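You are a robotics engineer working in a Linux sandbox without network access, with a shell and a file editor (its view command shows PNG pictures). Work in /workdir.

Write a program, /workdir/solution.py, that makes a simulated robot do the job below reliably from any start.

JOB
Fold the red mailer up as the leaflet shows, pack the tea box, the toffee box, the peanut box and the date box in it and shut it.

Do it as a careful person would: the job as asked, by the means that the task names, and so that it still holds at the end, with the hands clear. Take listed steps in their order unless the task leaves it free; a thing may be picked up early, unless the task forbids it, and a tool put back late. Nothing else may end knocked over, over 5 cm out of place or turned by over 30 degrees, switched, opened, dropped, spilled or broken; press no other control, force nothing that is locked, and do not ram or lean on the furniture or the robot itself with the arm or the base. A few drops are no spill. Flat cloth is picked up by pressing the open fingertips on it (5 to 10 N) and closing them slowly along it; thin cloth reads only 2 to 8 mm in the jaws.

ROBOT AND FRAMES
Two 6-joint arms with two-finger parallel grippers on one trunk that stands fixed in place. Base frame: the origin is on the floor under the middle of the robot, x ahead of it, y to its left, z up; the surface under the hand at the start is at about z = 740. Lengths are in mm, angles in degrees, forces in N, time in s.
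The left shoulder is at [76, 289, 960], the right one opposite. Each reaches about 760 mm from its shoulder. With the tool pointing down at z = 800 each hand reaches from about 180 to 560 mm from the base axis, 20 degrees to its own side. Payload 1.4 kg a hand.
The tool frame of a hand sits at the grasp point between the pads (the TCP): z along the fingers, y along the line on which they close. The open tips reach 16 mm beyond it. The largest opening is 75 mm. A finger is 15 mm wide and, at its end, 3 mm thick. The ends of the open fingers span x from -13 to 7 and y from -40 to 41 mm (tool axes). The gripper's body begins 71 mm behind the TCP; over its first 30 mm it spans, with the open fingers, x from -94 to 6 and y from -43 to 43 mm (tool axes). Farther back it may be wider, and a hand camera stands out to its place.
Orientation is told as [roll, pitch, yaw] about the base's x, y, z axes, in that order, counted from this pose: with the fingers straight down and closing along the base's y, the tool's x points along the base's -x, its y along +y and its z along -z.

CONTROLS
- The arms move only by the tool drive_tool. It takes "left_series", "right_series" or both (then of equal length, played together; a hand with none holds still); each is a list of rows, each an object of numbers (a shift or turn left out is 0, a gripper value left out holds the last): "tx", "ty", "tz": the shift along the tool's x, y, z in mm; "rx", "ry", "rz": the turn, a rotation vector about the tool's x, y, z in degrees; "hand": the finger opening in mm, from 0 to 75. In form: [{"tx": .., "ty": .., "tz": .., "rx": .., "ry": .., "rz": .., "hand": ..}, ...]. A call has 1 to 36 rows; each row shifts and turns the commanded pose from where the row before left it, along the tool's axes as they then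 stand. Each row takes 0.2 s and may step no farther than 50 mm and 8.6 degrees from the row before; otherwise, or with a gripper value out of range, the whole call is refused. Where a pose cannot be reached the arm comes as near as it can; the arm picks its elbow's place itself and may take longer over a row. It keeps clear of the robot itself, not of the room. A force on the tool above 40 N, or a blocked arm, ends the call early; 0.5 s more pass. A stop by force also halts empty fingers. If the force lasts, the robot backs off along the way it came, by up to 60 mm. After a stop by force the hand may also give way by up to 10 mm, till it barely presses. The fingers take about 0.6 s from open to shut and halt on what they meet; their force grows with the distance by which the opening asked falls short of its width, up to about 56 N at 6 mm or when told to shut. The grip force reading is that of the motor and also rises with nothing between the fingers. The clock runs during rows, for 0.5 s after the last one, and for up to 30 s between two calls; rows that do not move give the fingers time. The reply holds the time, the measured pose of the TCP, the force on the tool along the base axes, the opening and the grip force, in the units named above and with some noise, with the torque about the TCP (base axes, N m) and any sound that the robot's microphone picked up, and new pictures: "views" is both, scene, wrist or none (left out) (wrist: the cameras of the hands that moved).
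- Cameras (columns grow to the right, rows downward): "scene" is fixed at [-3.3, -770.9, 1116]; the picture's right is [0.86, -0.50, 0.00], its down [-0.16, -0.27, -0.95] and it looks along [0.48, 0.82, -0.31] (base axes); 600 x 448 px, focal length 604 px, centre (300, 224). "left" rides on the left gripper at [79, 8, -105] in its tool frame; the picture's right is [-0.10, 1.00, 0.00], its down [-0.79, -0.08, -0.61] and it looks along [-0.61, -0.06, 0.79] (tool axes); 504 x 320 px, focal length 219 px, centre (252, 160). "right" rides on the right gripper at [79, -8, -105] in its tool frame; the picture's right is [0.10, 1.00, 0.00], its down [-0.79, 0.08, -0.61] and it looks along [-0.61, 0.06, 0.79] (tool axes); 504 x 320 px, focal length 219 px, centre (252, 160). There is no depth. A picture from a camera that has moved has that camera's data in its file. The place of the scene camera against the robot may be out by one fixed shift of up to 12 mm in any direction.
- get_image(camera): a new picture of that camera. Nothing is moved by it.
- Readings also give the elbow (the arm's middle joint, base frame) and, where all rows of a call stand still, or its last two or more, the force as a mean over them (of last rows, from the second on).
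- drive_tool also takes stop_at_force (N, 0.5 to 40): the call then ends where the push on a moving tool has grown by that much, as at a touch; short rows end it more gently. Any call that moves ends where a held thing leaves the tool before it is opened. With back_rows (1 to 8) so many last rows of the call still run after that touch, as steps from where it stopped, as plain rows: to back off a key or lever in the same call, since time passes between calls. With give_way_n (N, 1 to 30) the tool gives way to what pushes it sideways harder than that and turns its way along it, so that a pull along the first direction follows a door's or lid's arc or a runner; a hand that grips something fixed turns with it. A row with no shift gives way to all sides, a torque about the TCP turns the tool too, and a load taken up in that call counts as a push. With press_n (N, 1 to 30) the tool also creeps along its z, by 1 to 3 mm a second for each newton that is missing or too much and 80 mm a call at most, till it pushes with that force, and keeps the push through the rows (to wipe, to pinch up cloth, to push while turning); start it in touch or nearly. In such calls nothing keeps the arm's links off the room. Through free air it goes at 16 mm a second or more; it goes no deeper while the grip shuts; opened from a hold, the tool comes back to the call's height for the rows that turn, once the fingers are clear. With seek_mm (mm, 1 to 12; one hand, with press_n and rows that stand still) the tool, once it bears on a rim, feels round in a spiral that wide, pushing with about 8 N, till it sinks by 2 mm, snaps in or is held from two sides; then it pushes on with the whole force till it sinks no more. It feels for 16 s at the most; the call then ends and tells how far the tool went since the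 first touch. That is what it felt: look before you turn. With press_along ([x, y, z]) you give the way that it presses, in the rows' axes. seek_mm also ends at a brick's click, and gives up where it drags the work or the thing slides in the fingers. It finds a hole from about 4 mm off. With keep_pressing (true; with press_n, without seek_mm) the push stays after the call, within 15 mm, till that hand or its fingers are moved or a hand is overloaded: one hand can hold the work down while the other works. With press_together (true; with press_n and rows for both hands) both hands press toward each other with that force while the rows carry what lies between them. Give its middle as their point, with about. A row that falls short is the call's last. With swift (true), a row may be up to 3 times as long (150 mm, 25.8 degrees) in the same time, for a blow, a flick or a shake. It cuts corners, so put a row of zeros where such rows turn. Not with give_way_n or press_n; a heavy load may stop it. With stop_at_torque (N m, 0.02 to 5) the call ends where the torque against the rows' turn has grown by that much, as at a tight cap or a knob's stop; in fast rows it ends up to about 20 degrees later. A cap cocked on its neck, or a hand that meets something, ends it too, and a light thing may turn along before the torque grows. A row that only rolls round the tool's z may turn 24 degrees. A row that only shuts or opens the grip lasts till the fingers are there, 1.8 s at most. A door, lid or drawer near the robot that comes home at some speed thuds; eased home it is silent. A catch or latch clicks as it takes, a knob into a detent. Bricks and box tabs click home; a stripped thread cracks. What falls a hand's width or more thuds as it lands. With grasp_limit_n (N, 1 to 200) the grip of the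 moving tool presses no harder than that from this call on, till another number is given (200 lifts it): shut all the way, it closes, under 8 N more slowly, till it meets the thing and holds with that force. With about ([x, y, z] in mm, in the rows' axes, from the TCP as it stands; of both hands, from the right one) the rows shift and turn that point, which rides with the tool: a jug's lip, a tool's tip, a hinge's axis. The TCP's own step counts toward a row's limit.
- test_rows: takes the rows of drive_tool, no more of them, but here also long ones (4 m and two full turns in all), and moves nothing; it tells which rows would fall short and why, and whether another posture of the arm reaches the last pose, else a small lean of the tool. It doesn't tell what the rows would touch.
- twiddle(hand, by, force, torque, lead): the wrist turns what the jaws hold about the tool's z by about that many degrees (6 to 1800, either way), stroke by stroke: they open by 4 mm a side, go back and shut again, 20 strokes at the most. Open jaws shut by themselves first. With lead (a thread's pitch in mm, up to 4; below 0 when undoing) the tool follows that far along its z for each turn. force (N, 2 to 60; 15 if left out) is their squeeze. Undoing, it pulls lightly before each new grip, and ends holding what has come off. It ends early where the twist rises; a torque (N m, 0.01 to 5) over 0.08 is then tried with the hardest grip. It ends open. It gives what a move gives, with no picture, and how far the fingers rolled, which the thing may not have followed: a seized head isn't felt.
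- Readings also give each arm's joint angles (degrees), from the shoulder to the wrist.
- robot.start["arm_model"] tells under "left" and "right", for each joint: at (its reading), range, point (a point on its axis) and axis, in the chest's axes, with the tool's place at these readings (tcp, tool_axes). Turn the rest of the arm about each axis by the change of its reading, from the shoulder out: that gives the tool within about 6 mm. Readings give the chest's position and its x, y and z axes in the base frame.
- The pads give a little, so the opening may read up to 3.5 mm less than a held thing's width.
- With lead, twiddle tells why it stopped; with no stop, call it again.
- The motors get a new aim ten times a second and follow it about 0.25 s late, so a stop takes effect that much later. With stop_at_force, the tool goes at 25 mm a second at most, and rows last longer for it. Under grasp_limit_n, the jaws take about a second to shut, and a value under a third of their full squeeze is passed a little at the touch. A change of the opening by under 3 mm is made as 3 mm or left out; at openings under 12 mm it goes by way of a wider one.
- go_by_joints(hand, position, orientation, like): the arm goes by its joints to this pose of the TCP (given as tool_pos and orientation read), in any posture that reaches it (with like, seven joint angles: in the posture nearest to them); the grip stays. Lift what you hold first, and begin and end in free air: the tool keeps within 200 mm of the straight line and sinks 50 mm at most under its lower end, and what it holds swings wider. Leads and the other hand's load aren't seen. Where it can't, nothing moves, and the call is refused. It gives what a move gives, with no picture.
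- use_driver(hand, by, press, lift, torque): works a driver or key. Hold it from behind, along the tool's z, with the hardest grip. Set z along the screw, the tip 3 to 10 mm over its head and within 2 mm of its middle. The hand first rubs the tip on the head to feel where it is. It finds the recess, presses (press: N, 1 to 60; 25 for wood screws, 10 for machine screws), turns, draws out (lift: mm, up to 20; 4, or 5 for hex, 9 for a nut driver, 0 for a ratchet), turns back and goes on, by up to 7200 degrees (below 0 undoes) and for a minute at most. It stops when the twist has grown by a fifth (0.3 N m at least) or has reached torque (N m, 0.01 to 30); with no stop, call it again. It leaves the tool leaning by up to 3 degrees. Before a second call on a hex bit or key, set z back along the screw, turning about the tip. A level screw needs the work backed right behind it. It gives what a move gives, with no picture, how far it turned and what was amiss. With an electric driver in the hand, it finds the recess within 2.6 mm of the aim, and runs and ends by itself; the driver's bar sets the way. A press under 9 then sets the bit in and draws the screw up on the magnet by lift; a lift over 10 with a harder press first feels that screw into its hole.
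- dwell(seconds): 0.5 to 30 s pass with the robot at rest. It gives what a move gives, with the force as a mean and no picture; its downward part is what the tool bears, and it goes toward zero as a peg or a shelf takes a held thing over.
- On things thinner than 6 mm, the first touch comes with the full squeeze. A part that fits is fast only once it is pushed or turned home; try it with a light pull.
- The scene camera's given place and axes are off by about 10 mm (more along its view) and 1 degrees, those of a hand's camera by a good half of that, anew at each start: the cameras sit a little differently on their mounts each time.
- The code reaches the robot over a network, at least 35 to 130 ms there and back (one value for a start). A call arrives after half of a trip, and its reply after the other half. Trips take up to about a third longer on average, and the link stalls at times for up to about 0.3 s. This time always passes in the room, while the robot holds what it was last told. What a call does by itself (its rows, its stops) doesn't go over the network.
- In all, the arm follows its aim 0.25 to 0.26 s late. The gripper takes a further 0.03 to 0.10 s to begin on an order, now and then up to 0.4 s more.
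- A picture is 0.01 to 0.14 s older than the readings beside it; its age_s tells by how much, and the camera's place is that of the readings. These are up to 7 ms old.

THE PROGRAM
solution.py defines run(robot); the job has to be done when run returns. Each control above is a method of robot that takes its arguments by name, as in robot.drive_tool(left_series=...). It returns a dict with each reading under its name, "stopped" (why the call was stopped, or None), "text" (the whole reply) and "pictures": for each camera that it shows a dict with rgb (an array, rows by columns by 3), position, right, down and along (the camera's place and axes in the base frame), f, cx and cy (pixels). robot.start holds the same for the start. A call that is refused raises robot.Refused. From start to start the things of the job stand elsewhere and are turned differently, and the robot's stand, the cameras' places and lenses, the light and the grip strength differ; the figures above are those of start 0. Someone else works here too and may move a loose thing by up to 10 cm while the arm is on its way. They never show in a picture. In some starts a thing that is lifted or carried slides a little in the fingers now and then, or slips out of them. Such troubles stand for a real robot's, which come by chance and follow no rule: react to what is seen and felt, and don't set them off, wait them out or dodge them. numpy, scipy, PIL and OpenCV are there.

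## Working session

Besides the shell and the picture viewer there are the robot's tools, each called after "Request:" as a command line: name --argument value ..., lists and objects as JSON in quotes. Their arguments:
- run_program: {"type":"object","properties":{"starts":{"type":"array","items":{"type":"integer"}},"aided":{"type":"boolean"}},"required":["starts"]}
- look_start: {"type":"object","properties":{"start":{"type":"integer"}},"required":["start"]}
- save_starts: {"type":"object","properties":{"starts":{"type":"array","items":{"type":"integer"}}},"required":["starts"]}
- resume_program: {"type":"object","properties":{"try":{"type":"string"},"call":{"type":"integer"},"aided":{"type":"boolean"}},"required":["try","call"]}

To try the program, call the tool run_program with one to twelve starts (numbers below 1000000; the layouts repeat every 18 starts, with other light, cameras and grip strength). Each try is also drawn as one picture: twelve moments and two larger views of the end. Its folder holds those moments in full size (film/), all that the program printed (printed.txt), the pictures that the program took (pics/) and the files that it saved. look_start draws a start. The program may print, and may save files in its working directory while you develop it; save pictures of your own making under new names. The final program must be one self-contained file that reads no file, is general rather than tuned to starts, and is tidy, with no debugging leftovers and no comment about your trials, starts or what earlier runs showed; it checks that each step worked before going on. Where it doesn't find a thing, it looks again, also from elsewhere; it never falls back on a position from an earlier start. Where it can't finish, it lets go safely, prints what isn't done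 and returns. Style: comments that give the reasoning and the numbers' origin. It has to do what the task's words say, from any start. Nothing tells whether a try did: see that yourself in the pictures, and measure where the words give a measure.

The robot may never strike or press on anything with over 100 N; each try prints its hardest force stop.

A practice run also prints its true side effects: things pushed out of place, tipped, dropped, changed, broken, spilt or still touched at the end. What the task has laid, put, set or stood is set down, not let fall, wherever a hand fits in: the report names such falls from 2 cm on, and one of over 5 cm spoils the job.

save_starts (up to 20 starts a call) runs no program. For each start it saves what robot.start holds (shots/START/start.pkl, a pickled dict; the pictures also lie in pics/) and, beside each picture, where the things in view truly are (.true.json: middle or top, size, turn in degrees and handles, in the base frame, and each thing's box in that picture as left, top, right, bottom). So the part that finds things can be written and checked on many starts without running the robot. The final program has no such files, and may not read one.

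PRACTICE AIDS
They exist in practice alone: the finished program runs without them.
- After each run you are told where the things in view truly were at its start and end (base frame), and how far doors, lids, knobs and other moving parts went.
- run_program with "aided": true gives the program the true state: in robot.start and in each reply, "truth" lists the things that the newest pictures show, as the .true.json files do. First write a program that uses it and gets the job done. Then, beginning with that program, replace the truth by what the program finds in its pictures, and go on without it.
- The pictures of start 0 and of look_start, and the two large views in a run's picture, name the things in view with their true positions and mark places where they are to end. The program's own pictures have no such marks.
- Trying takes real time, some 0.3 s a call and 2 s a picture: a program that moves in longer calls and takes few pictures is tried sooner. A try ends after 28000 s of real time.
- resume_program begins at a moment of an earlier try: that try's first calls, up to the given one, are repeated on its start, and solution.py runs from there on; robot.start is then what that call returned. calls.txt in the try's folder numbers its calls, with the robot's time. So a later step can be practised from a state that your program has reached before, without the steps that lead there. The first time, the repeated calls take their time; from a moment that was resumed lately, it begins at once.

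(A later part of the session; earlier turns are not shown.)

Request:
run_program --starts '[25,26,30,22,24,36,37,49,50,53,45,47]' --aided true

```text
start 25: the program ran to its end; ended at 867 s after 484 calls; force stops 0; side effects: none; picture: runs/063_start25/film.png
truly, at the start (base frame, mm): red mailer middle [462.0, -31.0, 741.0], turned -94.0 degrees; tea box middle [621.0, 284.0, 749.0], turned 153.0 degrees; red mailer inside top [466.0, -31.0, 743.0], turned -94.0 degrees; toffee box middle [595.0, 155.0, 749.0], turned -123.0 degrees; peanut box middle [649.0, -296.0, 749.0], turned -156.0 degrees; date box middle [470.0, -393.0, 749.0], turned 5.0 degrees; red mailer right front ear middle [373.0, -137.0, 741.0], turned to -0.0 degrees (shut 90.0, open 0.0); red mailer right inner wall middle [447.0, -221.0, 741.0], turned to -0.0 degrees (shut 90.0, open 0.0); red mailer right wall top middle [449.0, -188.0, 741.0], turned to -0.0 degrees (shut 90.0, open 0.0); red mailer right outer wall middle [452.0, -154.0, 741.0], turned to -0.0 degrees (shut 90.0, open 0.0); red mailer front wall middle [380.0, -24.0, 741.0], turned to 0.0 degrees (shut 90.0, open 0.0); red mailer right back ear middle [533.0, -149.0, 741.0], turned to 0.0 degrees (shut 90.0, open 0.0); red mailer back wall middle [544.0, -37.0, 741.0], turned to -0.0 degrees (shut 90.0, open 0.0); red mailer right lid wing middle [616.0, -148.0, 741.0], turned to 0.0 degrees (shut 90.0, open 0.0); red mailer left front ear middle [390.0, 88.0, 741.0], turned to -0.0 degrees (shut 90.0, open 0.0); red mailer left outer wall middle [471.0, 93.0, 741.0], turned to -0.0 degrees (shut 90.0, open 0.0)
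truly, at the end (base frame, mm): red mailer left wall top middle [388.0, 87.0, 803.0], turned to 82.5 degrees (shut 90.0, open 0.0); red mailer right wall top middle [399.0, -93.0, 803.0], turned to 82.8 degrees (shut 90.0, open 0.0); red mailer left outer wall middle [388.0, 90.0, 772.0], turned to 89.6 degrees (shut 90.0, open 0.0); red mailer left lid wing middle [390.0, 78.0, 778.0], turned to 92.2 degrees (shut 90.0, open 0.0); red mailer left inner wall middle [388.0, 83.0, 774.0], turned to 96.8 degrees (shut 90.0, open 0.0); red mailer right outer wall middle [399.0, -97.0, 772.0], turned to 89.6 degrees (shut 90.0, open 0.0); red mailer right lid wing middle [399.0, -85.0, 778.0], turned to 91.0 degrees (shut 90.0, open 0.0); red mailer right inner wall middle [398.0, -90.0, 774.0], turned to 96.4 degrees (shut 90.0, open 0.0); red mailer lid middle [394.0, -3.0, 800.0], turned to 91.4 degrees (shut 90.0, open 0.0); red mailer back wall middle [444.0, 0.0, 772.0], turned to 91.2 degrees (shut 90.0, open 0.0); red mailer front wall middle [341.0, -6.0, 772.0], turned to 89.2 degrees (shut 90.0, open 0.0); leaflet middle [840.0, -160.0, 873.0], turned -95.0 degrees
truly, parts that move: red mailer right front ear turns from 90 (shut) to 0 (open) degrees: -0 at the start, -18.7 to 156 on the way, 89.5 at the end; red mailer right inner wall turns from 90 (shut) to 0 (open) degrees: -0 at the start, -0 to 108.5 on the way, 96.4 at the end; red mailer right wall top turns from 90 (shut) to 0 (open) degrees: -0 at the start, -0.1 to 98.5 on the way, 82.8 at the end; red mailer right outer wall turns from 90 (shut) to 0 (open) degrees: -0 at the start, -0 to 90.4 on the way, 89.6 at the end; red mailer front wall turns from 90 (shut) to 0 (open) degrees: 0 at the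 start, 0 to 145 on the way, 89.2 at the end; red mailer right back ear turns from 90 (shut) to 0 (open) degrees: 0 at the start, -26.8 to 156 on the way, 89.4 at the end; red mailer back wall turns from 90 (shut) to 0 (open) degrees: -0 at the start, -0 to 147.6 on the way, 91.2 at the end; red mailer right lid wing turns from 90 (shut) to 0 (open) degrees: 0 at the start, 0 to 172 on the way, 91 at the end

start 26: the program ran to its end; ended at 941 s after 538 calls; force stops 0; side effects: none; picture: runs/063_start26/film.png
truly, at the start (base frame, mm): red mailer middle [460.0, 101.0, 741.0], turned 113.0 degrees; tea box middle [343.0, 415.0, 749.0], turned -173.0 degrees; red mailer inside top [456.0, 99.0, 743.0], turned 113.0 degrees; toffee box middle [287.0, 275.0, 749.0], turned -175.0 degrees; peanut box middle [343.0, -175.0, 749.0], turned -19.0 degrees; date box middle [540.0, -212.0, 749.0], turned 86.0 degrees; red mailer left lid wing middle [351.0, -59.0, 741.0], turned to 0.0 degrees (shut 90.0, open 0.0); red mailer left back ear middle [430.0, -34.0, 741.0], turned to 0.0 degrees (shut 90.0, open 0.0); red mailer tuck flap middle [240.0, 7.0, 741.0], turned to -0.0 degrees (shut 90.0, open 0.0); red mailer lid middle [311.0, 37.0, 741.0], turned to -0.0 degrees (shut 90.0, open 0.0); red mailer back wall middle [384.0, 69.0, 741.0], turned to -0.0 degrees (shut 90.0, open 0.0); red mailer right inner wall middle [385.0, 276.0, 741.0], turned to -0.0 degrees (shut 90.0, open 0.0); red mailer right back ear middle [342.0, 173.0, 741.0], turned to 0.0 degrees (shut 90.0, open 0.0); red mailer right wall top middle [398.0, 246.0, 741.0], turned to -0.0 degrees (shut 90.0, open 0.0); red mailer left outer wall middle [509.0, -13.0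, 741.0], turned to -0.0 degrees (shut 90.0, open 0.0); red mailer left wall top middle [522.0, -44.0, 741.0], turned to -0.0 degrees (shut 90.0, open 0.0)
truly, at the end (base frame, mm): red mailer left wall top middle [359.0, 92.0, 803.0], turned to 81.8 degrees (shut 90.0, open 0.0); red mailer right wall top middle [364.0, -89.0, 803.0], turned to 83.4 degrees (shut 90.0, open 0.0); red mailer left outer wall middle [359.0, 95.0, 772.0], turned to 89.6 degrees (shut 90.0, open 0.0); red mailer left lid wing middle [361.0, 83.0, 778.0], turned to 91.9 degrees (shut 90.0, open 0.0); red mailer left inner wall middle [359.0, 88.0, 774.0], turned to 97.4 degrees (shut 90.0, open 0.0); red mailer right lid wing middle [365.0, -80.0, 778.0], turned to 90.4 degrees (shut 90.0, open 0.0); red mailer right outer wall middle [364.0, -92.0, 772.0], turned to 89.6 degrees (shut 90.0, open 0.0); red mailer right inner wall middle [364.0, -85.0, 774.0], turned to 95.9 degrees (shut 90.0, open 0.0); red mailer lid middle [362.0, 2.0, 800.0], turned to 91.4 degrees (shut 90.0, open 0.0); red mailer back wall middle [412.0, 3.0, 772.0], turned to 91.2 degrees (shut 90.0, open 0.0); red mailer front wall middle [310.0, 0.0, 772.0], turned to 89.2 degrees (shut 90.0, open 0.0)
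truly, parts that move: red mailer left lid wing turns from 90 (shut) to 0 (open) degrees: 0 at the start, 0 to 172 on the way, 91.9 at the end; red mailer left back ear turns from 90 (shut) to 0 (open) degrees: 0 at the start, -27.8 to 156.5 on the way, 89.5 at the end; red mailer tuck flap turns from 90 (shut) to 0 (open) degrees: -0 at the start, -1.3 to 141.2 on the way, 88.1 at the end; red mailer lid turns from 90 (shut) to 0 (open) degrees: -0 at the start, -20.9 to 91.4 on the way, 91.4 at the end; red mailer back wall turns from 90 (shut) to 0 (open) degrees: -0 at the start, -0 to 148.3 on the way, 91.2 at the end; red mailer right inner wall turns from 90 (shut) to 0 (open) degrees: -0 at the start, -0 to 111.2 on the way, 95.9 at the end; red mailer right back ear turns from 90 (shut) to 0 (open) degrees: 0 at the start, -27.8 to 156.2 on the way, 89.5 at the end; red mailer right wall top turns from 90 (shut) to 0 (open) degrees: -0 at the start, -0 to 98.9 on the way, 83.4 at the end

start 30: the program ran to its end; ended at 805 s after 470 calls; force stops 0; side effects: none; picture: runs/063_start30/film.png
truly, at the start (base frame, mm): red mailer middle [471.0, -69.0, 741.0], turned -64.0 degrees; tea box middle [452.0, 321.0, 749.0], turned 129.0 degrees; red mailer inside top [475.0, -68.0, 743.0], turned -64.0 degrees; toffee box middle [686.0, 220.0, 749.0], turned 27.0 degrees; peanut box middle [328.0, -327.0, 749.0], turned 25.0 degrees; date box middle [444.0, -396.0, 749.0], turned 141.0 degrees; red mailer right front ear middle [447.0, -206.0, 741.0], turned to -0.0 degrees (shut 90.0, open 0.0); red mailer front wall middle [397.0, -105.0, 741.0], turned to 0.0 degrees (shut 90.0, open 0.0); red mailer right outer wall middle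 [524.0, -181.0, 741.0], turned to -0.0 degrees (shut 90.0, open 0.0); red mailer right wall top middle [539.0, -212.0, 741.0], turned to -0.0 degrees (shut 90.0, open 0.0); red mailer right inner wall middle [553.0, -241.0, 741.0], turned to -0.0 degrees (shut 90.0, open 0.0); red mailer left front ear middle [350.0, -3.0, 741.0], turned to -0.0 degrees (shut 90.0, open 0.0); red mailer right back ear middle [592.0, -136.0, 741.0], turned to 0.0 degrees (shut 90.0, open 0.0); red mailer left outer wall middle [417.0, 43.0, 741.0], turned to -0.0 degrees (shut 90.0, open 0.0); red mailer back wall middle [545.0, -34.0, 741.0], turned to -0.0 degrees (shut 90.0, open 0.0); red mailer left wall top middle [403.0, 73.0, 741.0], turned to -0.0 degrees (shut 90.0, open 0.0)
truly, at the end (base frame, mm): red mailer left wall top middle [364.0, 93.0, 803.0], turned to 81.7 degrees (shut 90.0, open 0.0); red mailer right wall top middle [369.0, -87.0, 803.0], turned to 82.3 degrees (shut 90.0, open 0.0); red mailer left outer wall middle [364.0, 96.0, 772.0], turned to 89.6 degrees (shut 90.0, open 0.0); red mailer left lid wing middle [365.0, 84.0, 778.0], turned to 92.2 degrees (shut 90.0, open 0.0); red mailer left inner wall middle [364.0, 89.0, 774.0], turned to 97.5 degrees (shut 90.0, open 0.0); red mailer right lid wing middle [370.0, -79.0, 778.0], turned to 90.4 degrees (shut 90.0, open 0.0); red mailer right outer wall middle [369.0, -91.0, 772.0], turned to 89.6 degrees (shut 90.0, open 0.0); red mailer right inner wall middle [369.0, -83.0, 774.0], turned to 97.0 degrees (shut 90.0, open 0.0); red mailer lid middle [367.0, 3.0, 800.0], turned to 91.4 degrees (shut 90.0, open 0.0); red mailer back wall middle [417.0, 4.0, 772.0], turned to 91.2 degrees (shut 90.0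, open 0.0); red mailer front wall middle [315.0, 1.0, 772.0], turned to 89.2 degrees (shut 90.0, open 0.0)
truly, parts that move: red mailer right front ear turns from 90 (shut) to 0 (open) degrees: -0 at the start, -19.3 to 156.6 on the way, 89.5 at the end; red mailer front wall turns from 90 (shut) to 0 (open) degrees: 0 at the start, 0 to 145.2 on the way, 89.2 at the end; red mailer right outer wall turns from 90 (shut) to 0 (open) degrees: -0 at the start, -0 to 90.5 on the way, 89.6 at the end; red mailer right wall top turns from 90 (shut) to 0 (open) degrees: -0 at the start, -0 to 98.1 on the way, 82.3 at the end; red mailer right inner wall turns from 90 (shut) to 0 (open) degrees: -0 at the start, -0 to 109.5 on the way, 97 at the end; red mailer left front ear turns from 90 (shut) to 0 (open) degrees: -0 at the start, -19.3 to 158.4 on the way, 89.5 at the end; red mailer right back ear turns from 90 (shut) to 0 (open) degrees: 0 at the start, -24.7 to 159.6 on the way, 89.4 at the end; red mailer left outer wall turns from 90 (shut) to 0 (open) degrees: -0 at the start, -0.2 to 90.5 on the way, 89.6 at the end

start 22: the program ran to its end; ended at 810 s after 450 calls; force stops 0; side effects: none; picture: runs/063_start22/film.png
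truly, at the start (base frame, mm): red mailer middle [457.0, -67.0, 741.0], turned -80.0 degrees; tea box middle [487.0, 401.0, 749.0], turned -152.0 degrees; red mailer inside top [461.0, -66.0, 743.0], turned -80.0 degrees; toffee box middle [437.0, 235.0, 749.0], turned 126.0 degrees; peanut box middle [382.0, -335.0, 749.0], turned 51.0 degrees; date box middle [505.0, -340.0, 749.0], turned 153.0 degrees; red mailer front wall middle [377.0, -82.0, 741.0], turned to 0.0 degrees (shut 90.0, open 0.0); red mailer right front ear middle [398.0, -192.0, 741.0], turned to -0.0 degrees (shut 90.0, open 0.0); red mailer left front ear middle [358.0, 29.0, 741.0], turned to -0.0 degrees (shut 90.0, open 0.0); red mailer right outer wall middle [480.0, -189.0, 741.0], turned to -0.0 degrees (shut 90.0, open 0.0); red mailer right wall top middle [486.0, -222.0, 741.0], turned to -0.0 degrees (shut 90.0, open 0.0); red mailer left outer wall middle [435.0, 55.0, 741.0], turned to -0.0 degrees (shut 90.0, open 0.0); red mailer right inner wall middle [492.0, -255.0, 741.0], turned to -0.0 degrees (shut 90.0, open 0.0); red mailer back wall middle [538.0, -52.0, 742.0], turned to 0.0 degrees (shut 90.0, open 0.0); red mailer left wall top middle [429.0, 88.0, 741.0], turned to -0.0 degrees (shut 90.0, open 0.0); red mailer right back ear middle [557.0, -163.0, 742.0], turned to -0.0 degrees (shut 90.0, open 0.0)
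truly, at the end (base frame, mm): red mailer right wall top middle [414.0, -91.0, 803.0], turned to 81.5 degrees (shut 90.0, open 0.0); red mailer left wall top middle [406.0, 90.0, 803.0], turned to 83.5 degrees (shut 90.0, open 0.0); red mailer right outer wall middle [414.0, -94.0, 772.0], turned to 89.6 degrees (shut 90.0, open 0.0); red mailer right lid wing middle [415.0, -82.0, 778.0], turned to 91.3 degrees (shut 90.0, open 0.0); red mailer left outer wall middle [406.0, 93.0, 772.0], turned to 89.6 degrees (shut 90.0, open 0.0); red mailer left lid wing middle [408.0, 81.0, 778.0], turned to 92.4 degrees (shut 90.0, open 0.0); red mailer right inner wall middle [413.0, -87.0, 774.0], turned to 97.7 degrees (shut 90.0, open 0.0); red mailer left inner wall middle [407.0, 86.0, 774.0], turned to 95.8 degrees (shut 90.0, open 0.0); red mailer lid middle [410.0, 0.0, 800.0], turned to 91.5 degrees (shut 90.0, open 0.0); red mailer back wall middle [461.0, 2.0, 772.0], turned to 91.2 degrees (shut 90.0, open 0.0); red mailer front wall middle [358.0, -2.0, 772.0], turned to 89.2 degrees (shut 90.0, open 0.0); leaflet middle [828.0, -56.0, 873.0], turned -97.0 degrees
truly, parts that move: red mailer front wall turns from 90 (shut) to 0 (open) degrees: 0 at the start, 0 to 143.8 on the way, 89.2 at the end; red mailer right front ear turns from 90 (shut) to 0 (open) degrees: -0 at the start, -15.9 to 156.7 on the way, 89.5 at the end; red mailer left front ear turns from 90 (shut) to 0 (open) degrees: -0 at the start, -15.9 to 157.2 on the way, 89.5 at the end; red mailer right outer wall turns from 90 (shut) to 0 (open) degrees: -0 at the start, -0 to 90.5 on the way, 89.6 at the end; red mailer right wall top turns from 90 (shut) to 0 (open) degrees: -0 at the start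, -0.1 to 98.1 on the way, 81.5 at the end; red mailer left outer wall turns from 90 (shut) to 0 (open) degrees: -0 at the start, -0.1 to 90.5 on the way, 89.6 at the end; red mailer right inner wall turns from 90 (shut) to 0 (open) degrees: -0 at the start, -0 to 110 on the way, 97.7 at the end; red mailer back wall turns from 90 (shut) to 0 (open) degrees: 0 at the start, 0 to 147.6 on the way, 91.2 at the end

start 24: the program ran to its end; ended at 905 s after 507 calls; force stops 0; side effects: none; picture: runs/063_start24/film.png
truly, at the start (base frame, mm): red mailer middle [336.0, -204.0, 741.0], turned -129.0 degrees; tea box middle [510.0, 166.0, 749.0], turned 113.0 degrees; red mailer inside top [339.0, -206.0, 743.0], turned -129.0 degrees; toffee box middle [394.0, 161.0, 749.0], turned 120.0 degrees; peanut box middle [534.0, -520.0, 749.0], turned 38.0 degrees; date box middle [404.0, -528.0, 749.0], turned -93.0 degrees; red mailer right back ear middle [327.0, -342.0, 741.0], turned to 0.0 degrees (shut 90.0, open 0.0); red mailer left front ear middle [345.0, -66.0, 741.0], turned to -0.0 degrees (shut 90.0, open 0.0); red mailer right wall top middle [236.0, -326.0, 741.0], turned to -0.0 degrees (shut 90.0, open 0.0); red mailer right inner wall middle [215.0, -352.0, 741.0], turned to -0.0 degrees (shut 90.0, open 0.0); red mailer right outer wall middle [258.0, -300.0, 741.0], turned to -0.0 degrees (shut 90.0, open 0.0); red mailer right lid wing middle [396.0, -388.0, 741.0], turned to 0.0 degrees (shut 90.0, open 0.0); red mailer front wall middle [273.0, -152.0, 741.0], turned to 0.0 degrees (shut 90.0, open 0.0); red mailer back wall middle [400.0, -256.0, 741.0], turned to -0.0 degrees (shut 90.0, open 0.0); red mailer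 left outer wall middle [415.0, -108.0, 741.0], turned to -0.0 degrees (shut 90.0, open 0.0); red mailer right front ear middle [203.0, -240.0, 741.0], turned to -0.0 degrees (shut 90.0, open 0.0)
truly, at the end (base frame, mm): red mailer middle [395.0, -4.0, 741.0], turned -87.0 degrees; red mailer left wall top middle [390.0, 86.0, 803.0], turned to 82.2 degrees (shut 90.0, open 0.0); red mailer right wall top middle [400.0, -95.0, 803.0], turned to 83.2 degrees (shut 90.0, open 0.0); red mailer right outer wall middle [400.0, -98.0, 772.0], turned to 89.6 degrees (shut 90.0, open 0.0); red mailer right lid wing middle [401.0, -86.0, 778.0], turned to 91.2 degrees (shut 90.0, open 0.0); red mailer left lid wing middle [392.0, 77.0, 778.0], turned to 92.4 degrees (shut 90.0, open 0.0); red mailer left outer wall middle [390.0, 89.0, 772.0], turned to 89.6 degrees (shut 90.0, open 0.0); red mailer right inner wall middle [400.0, -91.0, 774.0], turned to 96.0 degrees (shut 90.0, open 0.0); red mailer left inner wall middle [390.0, 82.0, 774.0], turned to 97.0 degrees (shut 90.0, open 0.0); red mailer lid middle [395.0, -4.0, 800.0], turned to 91.5 degrees (shut 90.0, open 0.0); red mailer back wall middle [446.0, -2.0, 772.0], turned to 91.2 degrees (shut 90.0, open 0.0); red mailer front wall middle [343.0, -7.0, 772.0], turned to 89.2 degrees (shut 90.0, open 0.0); leaflet middle [791.0, -288.0, 873.0], turned -87.0 degrees
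truly, parts that move: red mailer right back ear turns from 90 (shut) to 0 (open) degrees: 0 at the start, -27 to 156.4 on the way, 89.4 at the end; red mailer left front ear turns from 90 (shut) to 0 (open) degrees: -0 at the start, -16.4 to 152.6 on the way, 89.5 at the end; red mailer right wall top turns from 90 (shut) to 0 (open) degrees: -0 at the start, -0.1 to 98.4 on the way, 83.2 at the end; red mailer right inner wall turns from 90 (shut) to 0 (open) degrees: -0 at the start, -0 to 107.3 on the way, 96 at the end; red mailer right outer wall turns from 90 (shut) to 0 (open) degrees: -0 at the start, -0 to 90.4 on the way, 89.6 at the end; red mailer right lid wing turns from 90 (shut) to 0 (open) degrees: 0 at the start, 0 to 172 on the way, 91.2 at the end; red mailer front wall turns from 90 (shut) to 0 (open) degrees: 0 at the start, 0 to 144 on the way, 89.2 at the end; red mailer back wall turns from 90 (shut) to 0 (open) degrees: -0 at the start, -0 to 147.7 on the way, 91.2 at the end

start 36: the program ran to its end; ended at 841 s after 486 calls; force stops 0; side effects: none; picture: runs/063_start36/film.png
truly, at the start (base frame, mm): red mailer middle [434.0, -33.0, 741.0], turned -116.0 degrees; tea box middle [622.0, 195.0, 749.0], turned 154.0 degrees; red mailer inside top [438.0, -34.0, 743.0], turned -116.0 degrees; toffee box middle [391.0, 245.0, 749.0], turned -84.0 degrees; peanut box middle [538.0, -379.0, 749.0], turned 90.0 degrees; date box middle [623.0, -273.0, 749.0], turned -30.0 degrees; red mailer front wall middle [361.0, 4.0, 741.0], turned to 0.0 degrees (shut 90.0, open 0.0); red mailer left front ear middle [412.0, 104.0, 741.0], turned to -0.0 degrees (shut 90.0, open 0.0); red mailer left outer wall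 middle [489.0, 78.0, 741.0], turned to -0.0 degrees (shut 90.0, open 0.0); red mailer right inner wall middle [349.0, -204.0, 741.0], turned to -0.0 degrees (shut 90.0, open 0.0); red mailer right front ear middle [312.0, -98.0, 741.0], turned to -0.0 degrees (shut 90.0, open 0.0); red mailer right wall top middle [364.0, -174.0, 741.0], turned to -0.0 degrees (shut 90.0, open 0.0); red mailer left wall top middle [504.0, 109.0, 741.0], turned to -0.0 degrees (shut 90.0, open 0.0); red mailer right outer wall middle [379.0, -144.0, 741.0], turned to -0.0 degrees (shut 90.0, open 0.0); red mailer left inner wall middle [519.0, 138.0, 741.0], turned to -0.0 degrees (shut 90.0, open 0.0); red mailer right back ear middle [456.0, -169.0, 741.0], turned to 0.0 degrees (shut 90.0, open 0.0)
truly, at the end (base frame, mm): red mailer left wall top middle [369.0, 96.0, 803.0], turned to 82.5 degrees (shut 90.0, open 0.0); red mailer right wall top middle [378.0, -85.0, 803.0], turned to 83.2 degrees (shut 90.0, open 0.0); red mailer left lid wing middle [371.0, 87.0, 778.0], turned to 91.1 degrees (shut 90.0, open 0.0); red mailer left outer wall middle [369.0, 99.0, 772.0], turned to 89.6 degrees (shut 90.0, open 0.0); red mailer left inner wall middle [369.0, 92.0, 774.0], turned to 96.8 degrees (shut 90.0, open 0.0); red mailer right outer wall middle [378.0, -88.0, 772.0], turned to 89.6 degrees (shut 90.0, open 0.0); red mailer right lid wing middle [378.0, -76.0, 778.0], turned to 91.3 degrees (shut 90.0, open 0.0); red mailer right inner wall middle [377.0, -81.0, 774.0], turned to 96.1 degrees (shut 90.0, open 0.0); red mailer lid middle [374.0, 6.0, 800.0], turned to 91.3 degrees (shut 90.0, open 0.0); red mailer back wall middle [424.0, 8.0, 772.0], turned to 91.2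 degrees (shut 90.0, open 0.0); red mailer front wall middle [322.0, 3.0, 772.0], turned to 89.2 degrees (shut 90.0, open 0.0)
truly, parts that move: red mailer front wall turns from 90 (shut) to 0 (open) degrees: 0 at the start, 0 to 143.8 on the way, 89.2 at the end; red mailer left front ear turns from 90 (shut) to 0 (open) degrees: -0 at the start, -15.9 to 151 on the way, 89.5 at the end; red mailer left outer wall turns from 90 (shut) to 0 (open) degrees: -0 at the start, -0.2 to 90.4 on the way, 89.6 at the end; red mailer right inner wall turns from 90 (shut) to 0 (open) degrees: -0 at the start, -0 to 106.3 on the way, 96.1 at the end; red mailer right front ear turns from 90 (shut) to 0 (open) degrees: -0 at the start, -15.9 to 157.5 on the way, 89.5 at the end; red mailer right wall top turns from 90 (shut) to 0 (open) degrees: -0 at the start, -0.1 to 98.7 on the way, 83.2 at the end; red mailer left wall top turns from 90 (shut) to 0 (open) degrees: -0 at the start, -0.3 to 93.9 on the way, 82.5 at the end; red mailer right outer wall turns from 90 (shut) to 0 (open) degrees: -0 at the start, -0 to 90.5 on the way, 89.6 at the end

start 37: the program ran to its end; ended at 870 s after 499 calls; force stops 0; side effects: none; picture: runs/063_start37/film.png
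truly, at the start (base frame, mm): red mailer middle [469.0, 4.0, 741.0], turned 43.0 degrees; tea box middle [638.0, 319.0, 749.0], turned -48.0 degrees; red mailer inside top [466.0, 7.0, 743.0], turned 43.0 degrees; toffee box middle [456.0, 323.0, 749.0], turned 57.0 degrees; peanut box middle [606.0, -313.0, 749.0], turned 139.0 degrees; date box middle [466.0, -256.0, 749.0], turned -109.0 degrees; red mailer lid middle [359.0, 123.0, 741.0], turned to -0.0 degrees (shut 90.0, open 0.0); red mailer tuck flap middle [307.0, 180.0, 741.0], turned to -0.0 degrees (shut 90.0, open 0.0); red mailer right lid wing middle [436.0, 194.0, 741.0], turned to 0.0 degrees (shut 90.0, open 0.0); red mailer back wall middle [413.0, 64.0, 741.0], turned to -0.0 degrees (shut 90.0, open 0.0); red mailer right back ear middle [497.0, 139.0, 741.0], turned to 0.0 degrees (shut 90.0, open 0.0); red mailer left lid wing middle [282.0, 53.0, 741.0], turned to 0.0 degrees (shut 90.0, open 0.0); red mailer left inner wall middle [329.0, -125.0, 741.0], turned to -0.0 degrees (shut 90.0, open 0.0); red mailer left back ear middle [332.0, -13.0, 741.0], turned to 0.0 degrees (shut 90.0, open 0.0); red mailer left wall top middle [353.0, -103.0, 741.0], turned to -0.0 degrees (shut 90.0, open 0.0); red mailer left outer wall middle [378.0, -80.0, 741.0], turned to -0.0 degrees (shut 90.0, open 0.0)
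truly, at the end (base frame, mm): red mailer left wall top middle [402.0, 81.0, 803.0], turned to 87.4 degrees (shut 90.0, open 0.0); red mailer right wall top middle [418.0, -99.0, 803.0], turned to 85.4 degrees (shut 90.0, open 0.0); red mailer right outer wall middle [418.0, -102.0, 772.0], turned to 89.6 degrees (shut 90.0, open 0.0); red mailer left outer wall middle [402.0, 84.0, 772.0], turned to 89.5 degrees (shut 90.0, open 0.0); red mailer left lid wing middle [405.0, 72.0, 778.0], turned to 92.1 degrees (shut 90.0, open 0.0); red mailer right lid wing middle [418.0, -90.0, 778.0], turned to 91.3 degrees (shut 90.0, open 0.0); red mailer right inner wall middle [417.0, -95.0, 773.0], turned to 93.9 degrees (shut 90.0, open 0.0); red mailer left inner wall middle [403.0, 77.0, 773.0], turned to 91.9 degrees (shut 90.0, open 0.0); red mailer lid middle [410.0, -9.0, 800.0], turned to 91.5 degrees (shut 90.0, open 0.0); red mailer back wall middle [461.0, -5.0, 772.0], turned to 91.2 degrees (shut 90.0, open 0.0); red mailer front wall middle [358.0, -14.0, 772.0], turned to 89.2 degrees (shut 90.0, open 0.0)
truly, parts that move: red mailer lid turns from 90 (shut) to 0 (open) degrees: -0 at the start, -23.5 to 91.5 on the way, 91.5 at the end; red mailer tuck flap turns from 90 (shut) to 0 (open) degrees: -0 at the start, -0 to 130.8 on the way, 88.1 at the end; red mailer right lid wing turns from 90 (shut) to 0 (open) degrees: 0 at the start, 0 to 172 on the way, 91.3 at the end; red mailer back wall turns from 90 (shut) to 0 (open) degrees: -0 at the start, -0 to 147 on the way, 91.2 at the end; red mailer right back ear turns from 90 (shut) to 0 (open) degrees: 0 at the start, -25 to 159.5 on the way, 89.4 at the end; red mailer left lid wing turns from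 90 (shut) to 0 (open) degrees: 0 at the start, 0 to 172 on the way, 92.1 at the end; red mailer left inner wall turns from 90 (shut) to 0 (open) degrees: -0 at the start, -0 to 106.1 on the way, 91.9 at the end; red mailer left back ear turns from 90 (shut) to 0 (open) degrees: 0 at the start, -25 to 161.2 on the way, 89.4 at the end

start 49: the program ran to its end; ended at 833 s after 489 calls; force stops 0; side effects: none; picture: runs/063_start49/film.png
truly, at the start (base frame, mm): red mailer middle [404.0, 20.0, 741.0], turned -63.0 degrees; tea box middle [422.0, 319.0, 749.0], turned -82.0 degrees; red mailer inside top [408.0, 22.0, 743.0], turned -63.0 degrees; toffee box middle [558.0, 332.0, 749.0], turned -69.0 degrees; peanut box middle [356.0, -188.0, 749.0], turned -45.0 degrees; date box middle [386.0, -398.0, 749.0], turned 111.0 degrees; red mailer right front ear middle [384.0, -117.0, 741.0], turned to -0.0 degrees (shut 90.0, open 0.0); red mailer left front ear middle [281.0, 84.0, 741.0], turned to -0.0 degrees (shut 90.0, open 0.0); red mailer front wall middle [331.0, -17.0, 741.0], turned to 0.0 degrees (shut 90.0, open 0.0); red mailer left wall top middle [333.0, 161.0, 741.0], turned to -0.0 degrees (shut 90.0, open 0.0); red mailer left outer wall middle [348.0, 131.0, 741.0], turned to -0.0 degrees (shut 90.0, open 0.0); red mailer left inner wall middle [318.0, 190.0, 741.0], turned to -0.0 degrees (shut 90.0, open 0.0); red mailer right outer wall middle [461.0, -90.0, 741.0], turned to -0.0 degrees (shut 90.0, open 0.0); red mailer right wall top middle [476.0, -120.0, 741.0], turned to -0.0 degrees (shut 90.0, open 0.0); red mailer right inner wall middle [491.0, -150.0, 741.0], turned to -0.0 degrees (shut 90.0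, open 0.0); red mailer left back ear middle [425.0, 157.0, 741.0], turned to 0.0 degrees (shut 90.0, open 0.0)
truly, at the end (base frame, mm): red mailer left wall top middle [415.0, 72.0, 803.0], turned to 84.9 degrees (shut 90.0, open 0.0); red mailer right wall top middle [407.0, -108.0, 803.0], turned to 83.8 degrees (shut 90.0, open 0.0); red mailer left outer wall middle [415.0, 75.0, 772.0], turned to 89.6 degrees (shut 90.0, open 0.0); red mailer left lid wing middle [416.0, 63.0, 778.0], turned to 91.9 degrees (shut 90.0, open 0.0); red mailer left inner wall middle [415.0, 68.0, 773.0], turned to 94.4 degrees (shut 90.0, open 0.0); red mailer right outer wall middle [407.0, -112.0, 772.0], turned to 89.6 degrees (shut 90.0, open 0.0); red mailer right lid wing middle [409.0, -100.0, 778.0], turned to 90.6 degrees (shut 90.0, open 0.0); red mailer right inner wall middle [408.0, -105.0, 774.0], turned to 95.5 degrees (shut 90.0, open 0.0); red mailer lid middle [411.0, -18.0, 800.0], turned to 91.4 degrees (shut 90.0, open 0.0); red mailer back wall middle [462.0, -20.0, 772.0], turned to 91.2 degrees (shut 90.0, open 0.0); red mailer front wall middle [359.0, -16.0, 772.0], turned to 89.2 degrees (shut 90.0, open 0.0); leaflet middle [828.0, -19.0, 873.0], turned -98.0 degrees
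truly, parts that move: red mailer right front ear turns from 90 (shut) to 0 (open) degrees: -0 at the start, -14.5 to 156.1 on the way, 89.5 at the end; red mailer left front ear turns from 90 (shut) to 0 (open) degrees: -0 at the start, -14.5 to 157.9 on the way, 89.5 at the end; red mailer front wall turns from 90 (shut) to 0 (open) degrees: 0 at the start, 0 to 143.4 on the way, 89.2 at the end; red mailer left wall top turns from 90 (shut) to 0 (open) degrees: -0 at the start, -0.2 to 93.5 on the way, 84.9 at the end; red mailer left outer wall turns from 90 (shut) to 0 (open) degrees: -0 at the start, -0.2 to 90.4 on the way, 89.6 at the end; red mailer left inner wall turns from 90 (shut) to 0 (open) degrees: -0 at the start, -0 to 110.7 on the way, 94.4 at the end; red mailer right outer wall turns from 90 (shut) to 0 (open) degrees: -0 at the start, -0 to 90.5 on the way, 89.6 at the end; red mailer right wall top turns from 90 (shut) to 0 (open) degrees: -0 at the start, -0 to 98.1 on the way, 83.8 at the end

start 50: the program ran to its end; ended at 811 s after 484 calls; force stops 0; side effects: none; picture: runs/063_start50/film.png
truly, at the start (base frame, mm): red mailer middle [356.0, -9.0, 741.0], turned -88.0 degrees; tea box middle [311.0, 315.0, 749.0], turned -131.0 degrees; red mailer inside top [360.0, -9.0, 743.0], turned -88.0 degrees; toffee box middle [400.0, 381.0, 749.0], turned -79.0 degrees; peanut box middle [467.0, -283.0, 749.0], turned -171.0 degrees; date box middle [592.0, -320.0, 749.0], turned 107.0 degrees; red mailer left wall top middle [351.0, 149.0, 741.0], turned to -0.0 degrees (shut 90.0, open 0.0); red mailer left front ear middle [272.0, 101.0, 741.0], turned to -0.0 degrees (shut 90.0, open 0.0); red mailer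 left outer wall middle [352.0, 115.0, 741.0], turned to -0.0 degrees (shut 90.0, open 0.0); red mailer left inner wall middle [350.0, 182.0, 741.0], turned to -0.0 degrees (shut 90.0, open 0.0); red mailer left back ear middle [433.0, 106.0, 741.0], turned to 0.0 degrees (shut 90.0, open 0.0); red mailer front wall middle [274.0, -11.0, 741.0], turned to 0.0 degrees (shut 90.0, open 0.0); red mailer back wall middle [438.0, -7.0, 741.0], turned to -0.0 degrees (shut 90.0, open 0.0); red mailer left lid wing middle [515.0, 100.0, 741.0], turned to 0.0 degrees (shut 90.0, open 0.0); red mailer lid middle [518.0, -4.0, 741.0], turned to -0.0 degrees (shut 90.0, open 0.0); red mailer right front ear middle [278.0, -124.0, 741.0], turned to -0.0 degrees (shut 90.0, open 0.0)
truly, at the end (base frame, mm): red mailer right wall top middle [391.0, -56.0, 803.0], turned to 80.8 degrees (shut 90.0, open 0.0); red mailer left wall top middle [409.0, 124.0, 802.0], turned to 94.7 degrees (shut 90.0, open 0.0); red mailer right lid wing middle [393.0, -47.0, 778.0], turned to 90.8 degrees (shut 90.0, open 0.0); red mailer right outer wall middle [391.0, -59.0, 772.0], turned to 89.6 degrees (shut 90.0, open 0.0); red mailer right inner wall middle [392.0, -52.0, 774.0], turned to 98.4 degrees (shut 90.0, open 0.0); red mailer left outer wall middle [410.0, 127.0, 772.0], turned to 89.6 degrees (shut 90.0, open 0.0); red mailer left lid wing middle [410.0, 114.0, 778.0], turned to 92.9 degrees (shut 90.0, open 0.0); red mailer left inner wall middle [409.0, 120.0, 772.0], turned to 84.6 degrees (shut 90.0, open 0.0); red mailer lid middle [401.0, 34.0, 800.0], turned to 91.5 degrees (shut 90.0, open 0.0); red mailer back wall middle [451.0, 29.0, 772.0], turned to 91.2 degrees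 (shut 90.0, open 0.0); red mailer front wall middle [349.0, 39.0, 772.0], turned to 89.2 degrees (shut 90.0, open 0.0); leaflet middle [794.0, 9.0, 873.0], turned -89.0 degrees
truly, parts that move: red mailer left wall top turns from 90 (shut) to 0 (open) degrees: -0 at the start, -0 to 95 on the way, 94.7 at the end; red mailer left front ear turns from 90 (shut) to 0 (open) degrees: -0 at the start, -12.7 to 158.6 on the way, 89.5 at the end; red mailer left outer wall turns from 90 (shut) to 0 (open) degrees: -0 at the start, -0.1 to 90.5 on the way, 89.6 at the end; red mailer left inner wall turns from 90 (shut) to 0 (open) degrees: -0 at the start, -0.1 to 110 on the way, 84.6 at the end; red mailer left back ear turns from 90 (shut) to 0 (open) degrees: 0 at the start, -25.5 to 160.8 on the way, 89.4 at the end; red mailer front wall turns from 90 (shut) to 0 (open) degrees: 0 at the start, 0 to 142.5 on the way, 89.2 at the end; red mailer back wall turns from 90 (shut) to 0 (open) degrees: -0 at the start, -0 to 130.2 on the way, 91.2 at the end; red mailer left lid wing turns from 90 (shut) to 0 (open) degrees: 0 at the start, 0 to 172 on the way, 92.9 at the end

start 53: the program ran to its end; ended at 808 s after 447 calls; force stops 0; side effects: none; picture: runs/063_start53/film.png
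truly, at the start (base frame, mm): red mailer middle [432.0, 25.0, 741.0], turned -90.0 degrees; tea box middle [442.0, 459.0, 749.0], turned -10.0 degrees; red mailer inside top [436.0, 25.0, 743.0], turned -90.0 degrees; toffee box middle [561.0, 333.0, 749.0], turned 17.0 degrees; peanut box middle [483.0, -364.0, 749.0], turned -113.0 degrees; date box middle [665.0, -302.0, 749.0], turned 169.0 degrees; red mailer right inner wall middle [432.0, -166.0, 741.0], turned to -0.0 degrees (shut 90.0, open 0.0); red mailer right front ear middle [351.0, -88.0, 741.0], turned to -0.0 degrees (shut 90.0, open 0.0); red mailer right wall top middle [432.0, -133.0, 741.0], turned to -0.0 degrees (shut 90.0, open 0.0); red mailer right outer wall middle [432.0, -99.0, 741.0], turned to -0.0 degrees (shut 90.0, open 0.0); red mailer right back ear middle [512.0, -88.0, 741.0], turned to 0.0 degrees (shut 90.0, open 0.0); red mailer front wall middle [351.0, 25.0, 741.0], turned to 0.0 degrees (shut 90.0, open 0.0); red mailer back wall middle [514.0, 24.0, 741.0], turned to -0.0 degrees (shut 90.0, open 0.0); red mailer right lid wing middle [594.0, -80.0, 741.0], turned to 0.0 degrees (shut 90.0, open 0.0); red mailer lid middle [595.0, 24.0, 741.0], turned to -0.0 degrees (shut 90.0, open 0.0); red mailer left front ear middle [352.0, 137.0, 741.0], turned to -0.0 degrees (shut 90.0, open 0.0)
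truly, at the end (base frame, mm): red mailer left wall top middle [391.0, 91.0, 803.0], turned to 83.3 degrees (shut 90.0, open 0.0); red mailer right wall top middle [403.0, -89.0, 803.0], turned to 86.5 degrees (shut 90.0, open 0.0); red mailer left outer wall middle [391.0, 94.0, 772.0], turned to 89.6 degrees (shut 90.0, open 0.0); red mailer left lid wing middle [393.0, 82.0, 778.0], turned to 93.5 degrees (shut 90.0, open 0.0); red mailer left inner wall middle [392.0, 87.0, 774.0], turned to 96.0 degrees (shut 90.0, open 0.0); red mailer right lid wing middle [404.0, -80.0, 778.0], turned to 91.2 degrees (shut 90.0, open 0.0); red mailer right outer wall middle [404.0, -92.0, 772.0], turned to 89.6 degrees (shut 90.0, open 0.0); red mailer right inner wall middle [403.0, -85.0, 773.0], turned to 92.8 degrees (shut 90.0, open 0.0); red mailer lid middle [398.0, 1.0, 800.0], turned to 91.4 degrees (shut 90.0, open 0.0); red mailer back wall middle [448.0, 4.0, 772.0], turned to 91.2 degrees (shut 90.0, open 0.0); red mailer front wall middle [346.0, -2.0, 772.0], turned to 89.2 degrees (shut 90.0, open 0.0)
truly, parts that move: red mailer right inner wall turns from 90 (shut) to 0 (open) degrees: -0 at the start, -0.1 to 110.5 on the way, 92.8 at the end; red mailer right front ear turns from 90 (shut) to 0 (open) degrees: -0 at the start, -19.8 to 158.6 on the way, 89.5 at the end; red mailer right wall top turns from 90 (shut) to 0 (open) degrees: -0 at the start, -0.1 to 98.1 on the way, 86.5 at the end; red mailer right outer wall turns from 90 (shut) to 0 (open) degrees: -0 at the start, -0 to 90.4 on the way, 89.6 at the end; red mailer right back ear turns from 90 (shut) to 0 (open) degrees: 0 at the start, -25 to 158.1 on the way, 89.4 at the end; red mailer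 front wall turns from 90 (shut) to 0 (open) degrees: 0 at the start, 0 to 145.4 on the way, 89.2 at the end; red mailer back wall turns from 90 (shut) to 0 (open) degrees: -0 at the start, -0 to 147 on the way, 91.2 at the end; red mailer right lid wing turns from 90 (shut) to 0 (open) degrees: 0 at the start, 0 to 172 on the way, 91.2 at the end

start 45: the program ran to its end; ended at 777 s after 445 calls; force stops 0; side effects: none; picture: runs/063_start45/film.png
truly, at the start (base frame, mm): red mailer middle [378.0, -16.0, 741.0], turned -99.0 degrees; tea box middle [537.0, 165.0, 749.0], turned -163.0 degrees; red mailer inside top [382.0, -17.0, 743.0], turned -99.0 degrees; toffee box middle [404.0, 340.0, 749.0], turned 132.0 degrees; peanut box middle [458.0, -345.0, 749.0], turned -135.0 degrees; date box middle [596.0, -315.0, 749.0], turned -150.0 degrees; red mailer left front ear middle [316.0, 108.0, 741.0], turned to -0.0 degrees (shut 90.0, open 0.0); red mailer right wall top middle [354.0, -172.0, 741.0], turned to -0.0 degrees (shut 90.0, open 0.0); red mailer right inner wall middle [349.0, -204.0, 741.0], turned to -0.0 degrees (shut 90.0, open 0.0); red mailer right outer wall middle [359.0, -138.0, 741.0], turned to -0.0 degrees (shut 90.0, open 0.0); red mailer left outer wall middle [397.0, 107.0, 741.0], turned to -0.0 degrees (shut 90.0, open 0.0); red mailer left wall top middle [403.0, 140.0, 741.0], turned to -0.0 degrees (shut 90.0, open 0.0); red mailer right back ear middle [441.0, -139.0, 741.0], turned to 0.0 degrees (shut 90.0, open 0.0); red mailer right front ear middle [281.0, -115.0, 741.0], turned to -0.0 degrees (shut 90.0, open 0.0); red mailer left inner wall middle [408.0, 173.0, 741.0], turned to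 -0.0 degrees (shut 90.0, open 0.0); red mailer front wall middle [298.0, -3.0, 741.0], turned to 0.0 degrees (shut 90.0, open 0.0)
truly, at the end (base frame, mm): red mailer left wall top middle [390.0, 87.0, 803.0], turned to 86.2 degrees (shut 90.0, open 0.0); red mailer right wall top middle [394.0, -93.0, 803.0], turned to 84.7 degrees (shut 90.0, open 0.0); red mailer left outer wall middle [390.0, 90.0, 772.0], turned to 89.6 degrees (shut 90.0, open 0.0); red mailer left lid wing middle [391.0, 78.0, 778.0], turned to 92.2 degrees (shut 90.0, open 0.0); red mailer left inner wall middle [390.0, 83.0, 773.0], turned to 93.1 degrees (shut 90.0, open 0.0); red mailer right lid wing middle [395.0, -85.0, 778.0], turned to 89.8 degrees (shut 90.0, open 0.0); red mailer right outer wall middle [394.0, -97.0, 772.0], turned to 89.6 degrees (shut 90.0, open 0.0); red mailer right inner wall middle [394.0, -90.0, 773.0], turned to 94.6 degrees (shut 90.0, open 0.0); red mailer lid middle [392.0, -3.0, 800.0], turned to 91.4 degrees (shut 90.0, open 0.0); red mailer back wall middle [443.0, -2.0, 772.0], turned to 91.2 degrees (shut 90.0, open 0.0); red mailer front wall middle [340.0, -5.0, 772.0], turned to 89.3 degrees (shut 90.0, open 0.0)
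truly, parts that move: red mailer left front ear turns from 90 (shut) to 0 (open) degrees: -0 at the start, -21.9 to 154.4 on the way, 89.4 at the end; red mailer right wall top turns from 90 (shut) to 0 (open) degrees: -0 at the start, -0 to 98.1 on the way, 84.7 at the end; red mailer right inner wall turns from 90 (shut) to 0 (open) degrees: -0 at the start, -0 to 110.4 on the way, 94.6 at the end; red mailer right outer wall turns from 90 (shut) to 0 (open) degrees: -0 at the start, -0 to 90.4 on the way, 89.6 at the end; red mailer left outer wall turns from 90 (shut) to 0 (open) degrees: -0 at the start, -0.1 to 90.4 on the way, 89.6 at the end; red mailer left wall top turns from 90 (shut) to 0 (open) degrees: -0 at the start, -0.2 to 94.7 on the way, 86.2 at the end; red mailer right back ear turns from 90 (shut) to 0 (open) degrees: 0 at the start, -26.4 to 158.6 on the way, 89.4 at the end; red mailer right front ear turns from 90 (shut) to 0 (open) degrees: -0 at the start, -21.9 to 156.4 on the way, 89.5 at the end

start 47: the program ran to its end; ended at 811 s after 478 calls; force stops 0; side effects: none; picture: runs/063_start47/film.png
truly, at the start (base frame, mm): red mailer middle [482.0, -96.0, 741.0], turned -99.0 degrees; tea box middle [613.0, 77.0, 749.0], turned 170.0 degrees; red mailer inside top [486.0, -97.0, 743.0], turned -99.0 degrees; toffee box middle [579.0, 267.0, 749.0], turned 152.0 degrees; peanut box middle [468.0, -405.0, 749.0], turned 161.0 degrees; date box middle [683.0, -311.0, 749.0], turned -23.0 degrees; red mailer right front ear middle [384.0, -194.0, 741.0], turned to -0.0 degrees (shut 90.0, open 0.0); red mailer front wall middle [402.0, -83.0, 741.0], turned to 0.0 degrees (shut 90.0, open 0.0);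 red mailer right outer wall middle [462.0, -219.0, 741.0], turned to -0.0 degrees (shut 90.0, open 0.0); red mailer right wall top middle [456.0, -252.0, 741.0], turned to -0.0 degrees (shut 90.0, open 0.0); red mailer right inner wall middle [451.0, -285.0, 741.0], turned to -0.0 degrees (shut 90.0, open 0.0); red mailer right back ear middle [543.0, -220.0, 741.0], turned to 0.0 degrees (shut 90.0, open 0.0); red mailer left front ear middle [421.0, 28.0, 741.0], turned to -0.0 degrees (shut 90.0, open 0.0); red mailer back wall middle [563.0, -110.0, 741.0], turned to -0.0 degrees (shut 90.0, open 0.0); red mailer left outer wall middle [502.0, 26.0, 741.0], turned to -0.0 degrees (shut 90.0, open 0.0); red mailer right lid wing middle [625.0, -226.0, 741.0], turned to 0.0 degrees (shut 90.0, open 0.0)
truly, at the end (base frame, mm): red mailer right wall top middle [404.0, -87.0, 803.0], turned to 81.4 degrees (shut 90.0, open 0.0); red mailer left wall top middle [394.0, 93.0, 803.0], turned to 82.1 degrees (shut 90.0, open 0.0); red mailer right lid wing middle [405.0, -78.0, 778.0], turned to 90.1 degrees (shut 90.0, open 0.0); red mailer right outer wall middle [404.0, -90.0, 772.0], turned to 89.6 degrees (shut 90.0, open 0.0); red mailer left outer wall middle [394.0, 97.0, 772.0], turned to 89.6 degrees (shut 90.0, open 0.0); red mailer left lid wing middle [396.0, 84.0, 778.0], turned to 92.3 degrees (shut 90.0, open 0.0); red mailer right inner wall middle [404.0, -83.0, 774.0], turned to 97.9 degrees (shut 90.0, open 0.0); red mailer left inner wall middle [394.0, 90.0, 774.0], turned to 97.2 degrees (shut 90.0, open 0.0); red mailer lid middle [399.0, 3.0, 800.0], turned to 91.5 degrees (shut 90.0, open 0.0); red mailer back wall middle [450.0, 6.0, 772.0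], turned to 91.2 degrees (shut 90.0, open 0.0); red mailer front wall middle [347.0, 1.0, 772.0], turned to 89.2 degrees (shut 90.0, open 0.0)
truly, parts that move: red mailer right front ear turns from 90 (shut) to 0 (open) degrees: -0 at the start, -19.5 to 157.8 on the way, 89.5 at the end; red mailer front wall turns from 90 (shut) to 0 (open) degrees: 0 at the start, 0 to 145.3 on the way, 89.2 at the end; red mailer right outer wall turns from 90 (shut) to 0 (open) degrees: -0 at the start, -0 to 90.5 on the way, 89.6 at the end; red mailer right wall top turns from 90 (shut) to 0 (open) degrees: -0 at the start, -0.1 to 98.1 on the way, 81.4 at the end; red mailer right inner wall turns from 90 (shut) to 0 (open) degrees: -0 at the start, -0 to 108.8 on the way, 97.9 at the end; red mailer right back ear turns from 90 (shut) to 0 (open) degrees: 0 at the start, -26.9 to 160.5 on the way, 89.5 at the end; red mailer left front ear turns from 90 (shut) to 0 (open) degrees: -0 at the start, -19.5 to 153.3 on the way, 89.5 at the end; red mailer back wall turns from 90 (shut) to 0 (open) degrees: -0 at the start, -0 to 147.6 on the way, 91.2 at the end
```

```bash
cd /workdir && ./s 063; cp -r src tmp/src_063
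```

```text
#22 | m0.53 | |. | m0.64 | BAC46 | FRO50 | BAC86 LBE-11 RBE-11 | FRO83 | RFE90 RBE93 | LFE90 LBE92 | LI96 | RI99 |.... LID9/1 LID9/1 [317 dat True d(-3,15,-2) z0] [.319 a finger came down on top of the date box] | TUC52 | RW91 | LW92 | LID92 TUC88 [.447 The mailer is folded, packed and shut.] end #450 t809 cpu30
#24 | m0.47 | |.. | m0.69 | BAC47 | FRO49 | BAC87 LBE-11 RBE-11 | FRO83 | RFE88 RBE89 | LFE87 LBE91 | LI98 | RI97 | [.270 the toffee box lies otherwise than planned] [.291 the toffee box isn't in view]... [343 tof True d(-0,17,0) z3]..... | TUC54 | RW91 | LW92 | LID92 TUC88 [.504 The mailer is folded, packed and shut.] end #507 t904 cpu33
#25 | m0.62 | [.18 the toffee box is no longer there] |.. | m0.65 | BAC46 | FRO50 | BAC87 LBE-11 RBE-11 | FRO85 | RFE89 RBE89 | LFE88 LBE93 | LI98 | RI97 |... [344 tea True d(10,2,89) z3] [368 dat True d(-14,-11,-84) z3] | TUC52 | RW91 | LW92 | LID91 TUC88 LR69/82 [.481 The mailer is folded, packed and shut.] end #484 t867 cpu35
#26 | m1.10 | [.48 the date box is no longer there] |..... | m0.64 | BAC46 | FRO48 | BAC86 LBE-12 RBE-12 | FRO84 | RFE90 RBE89 | LFE87 LBE89 | LI98 | RI97 |........ | TUC52 | RW90 | LW92 | LID18 TUC84 LID91 [.535 The mailer is folded, packed and shut.] end #538 t940 cpu40
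#30 | m0.42 | |. | m0.60 | BAC47 | FRO49 | BAC86 | FRO85 TUC-10/0 | TUC-11/0 RFE90 RBE91 | TUC-11/0 LFE90 LBE91 | TUC-9/0 LI98 | RI98 |........ | TUC52 | RW91 | LW92 | LID18 TUC85 LID91 [.467 The mailer is folded, packed and shut.] end #470 t804 cpu34
#36 | m0.59 | |. | m0.68 | BAC46 | FRO51 | BAC87 LBE-12 RBE-12 | FRO83 | RFE90 RBE92 | LFE86 LBE87 | LI97 | RI97 |........ | TUC52 | RW92 | LW91 | LID23 TUC83 LID91 [.483 The mailer is folded, packed and shut.] end #486 t841 cpu35
#37 | m0.73 | |.... | m0.66 | BAC46 | FRO49 | BAC85 | FRO85 | RFE87 RBE91 | LFE88 LBE92 | LI92 | RI95 | LR74/87 LR73/87 LR73/87 LR72/88 LR72/88 LR71/88 | TUC54 LR70/87 | LR70/87 RW91 | LW92 LR69/87 | LID92 TUC88 LR69/87 [.496 The mailer is folded, packed and shut.] end #499 t870 cpu36
#45 | m0.49 | |. | m0.64 | BAC47 | FRO49 | BAC86 LBE-11 RBE-11 | FRO85 | RFE90 RBE90 | LFE88 LBE91 | LI94 | RI95 |... | TUC54 | RW90 | LW92 | LID91 TUC88 [.442 The mailer is folded, packed and shut.] end #445 t776 cpu30
#47 | m0.63 | |. | m0.70 | BAC46 | FRO49 | BAC86 LBE-11 RBE-11 | FRO85 | RFE90 RBE92 | LFE88 LBE92 | LI98 | RI98 |.. [297 tof True d(3,18,2) z0] [.299 a finger came down on top of the toffee box].. [338 tof True d(-1,15,1) z3]... | TUC52 | RW90 | LW92 | LID92 TUC88 [.475 The mailer is folded, packed and shut.] end #478 t811 cpu32
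#49 | m0.57 | |. | m0.71 | BAC47 | FRO49 | BAC87 LBE-11 RBE-11 | FRO84 | RFE89 RBE95 | LFE90 LBE90 | LI98 | RI96 |.. [282 dat True d(15,-7,-85) z3]... | TUC54 | RW91 | LW92 LR69/82 | [.436 stopped in row 1 (left hand): the held thing left the tool; the commanded pose is now the measured one] LID12 TUC74 LR69/82 bare0.164 LR69/85 LID91 TUC88 LR69/85 [.486 The mailer is folded, packed and shut.] end #489 t832 cpu35
#50 | m0.64 | |. | m0.67 | BAC46 | FRO50 | BAC86 | FRO83 | RFE87 RBE91 | LFE90 LBE92 | LI96 | RI99 |........ | TUC55 | RW91 | LW93 | [.436 stopped in row 2 (left hand): the held thing left the tool; the commanded pose is now the measured one] LID16 TUC78 bare0.204 [.447 the mailer seems to have been moved] LR76/95 LI85 LID92 TUC79/88 LR76/95 [.481 The mailer is folded, packed and shut.] end #484 t811 cpu34
#53 | m0.59 | |. | m0.67 | BAC47 | FRO50 | BAC86 | FRO84 | RFE91 RBE90 | LFE88 LBE91 | LI96 | RI94 | [.243 the date box is no longer there].... | TUC53 | RW91 | LW94 | LID91 TUC97/88 [.444 The mailer is folded, packed and shut.] end #447 t807 cpu30
```

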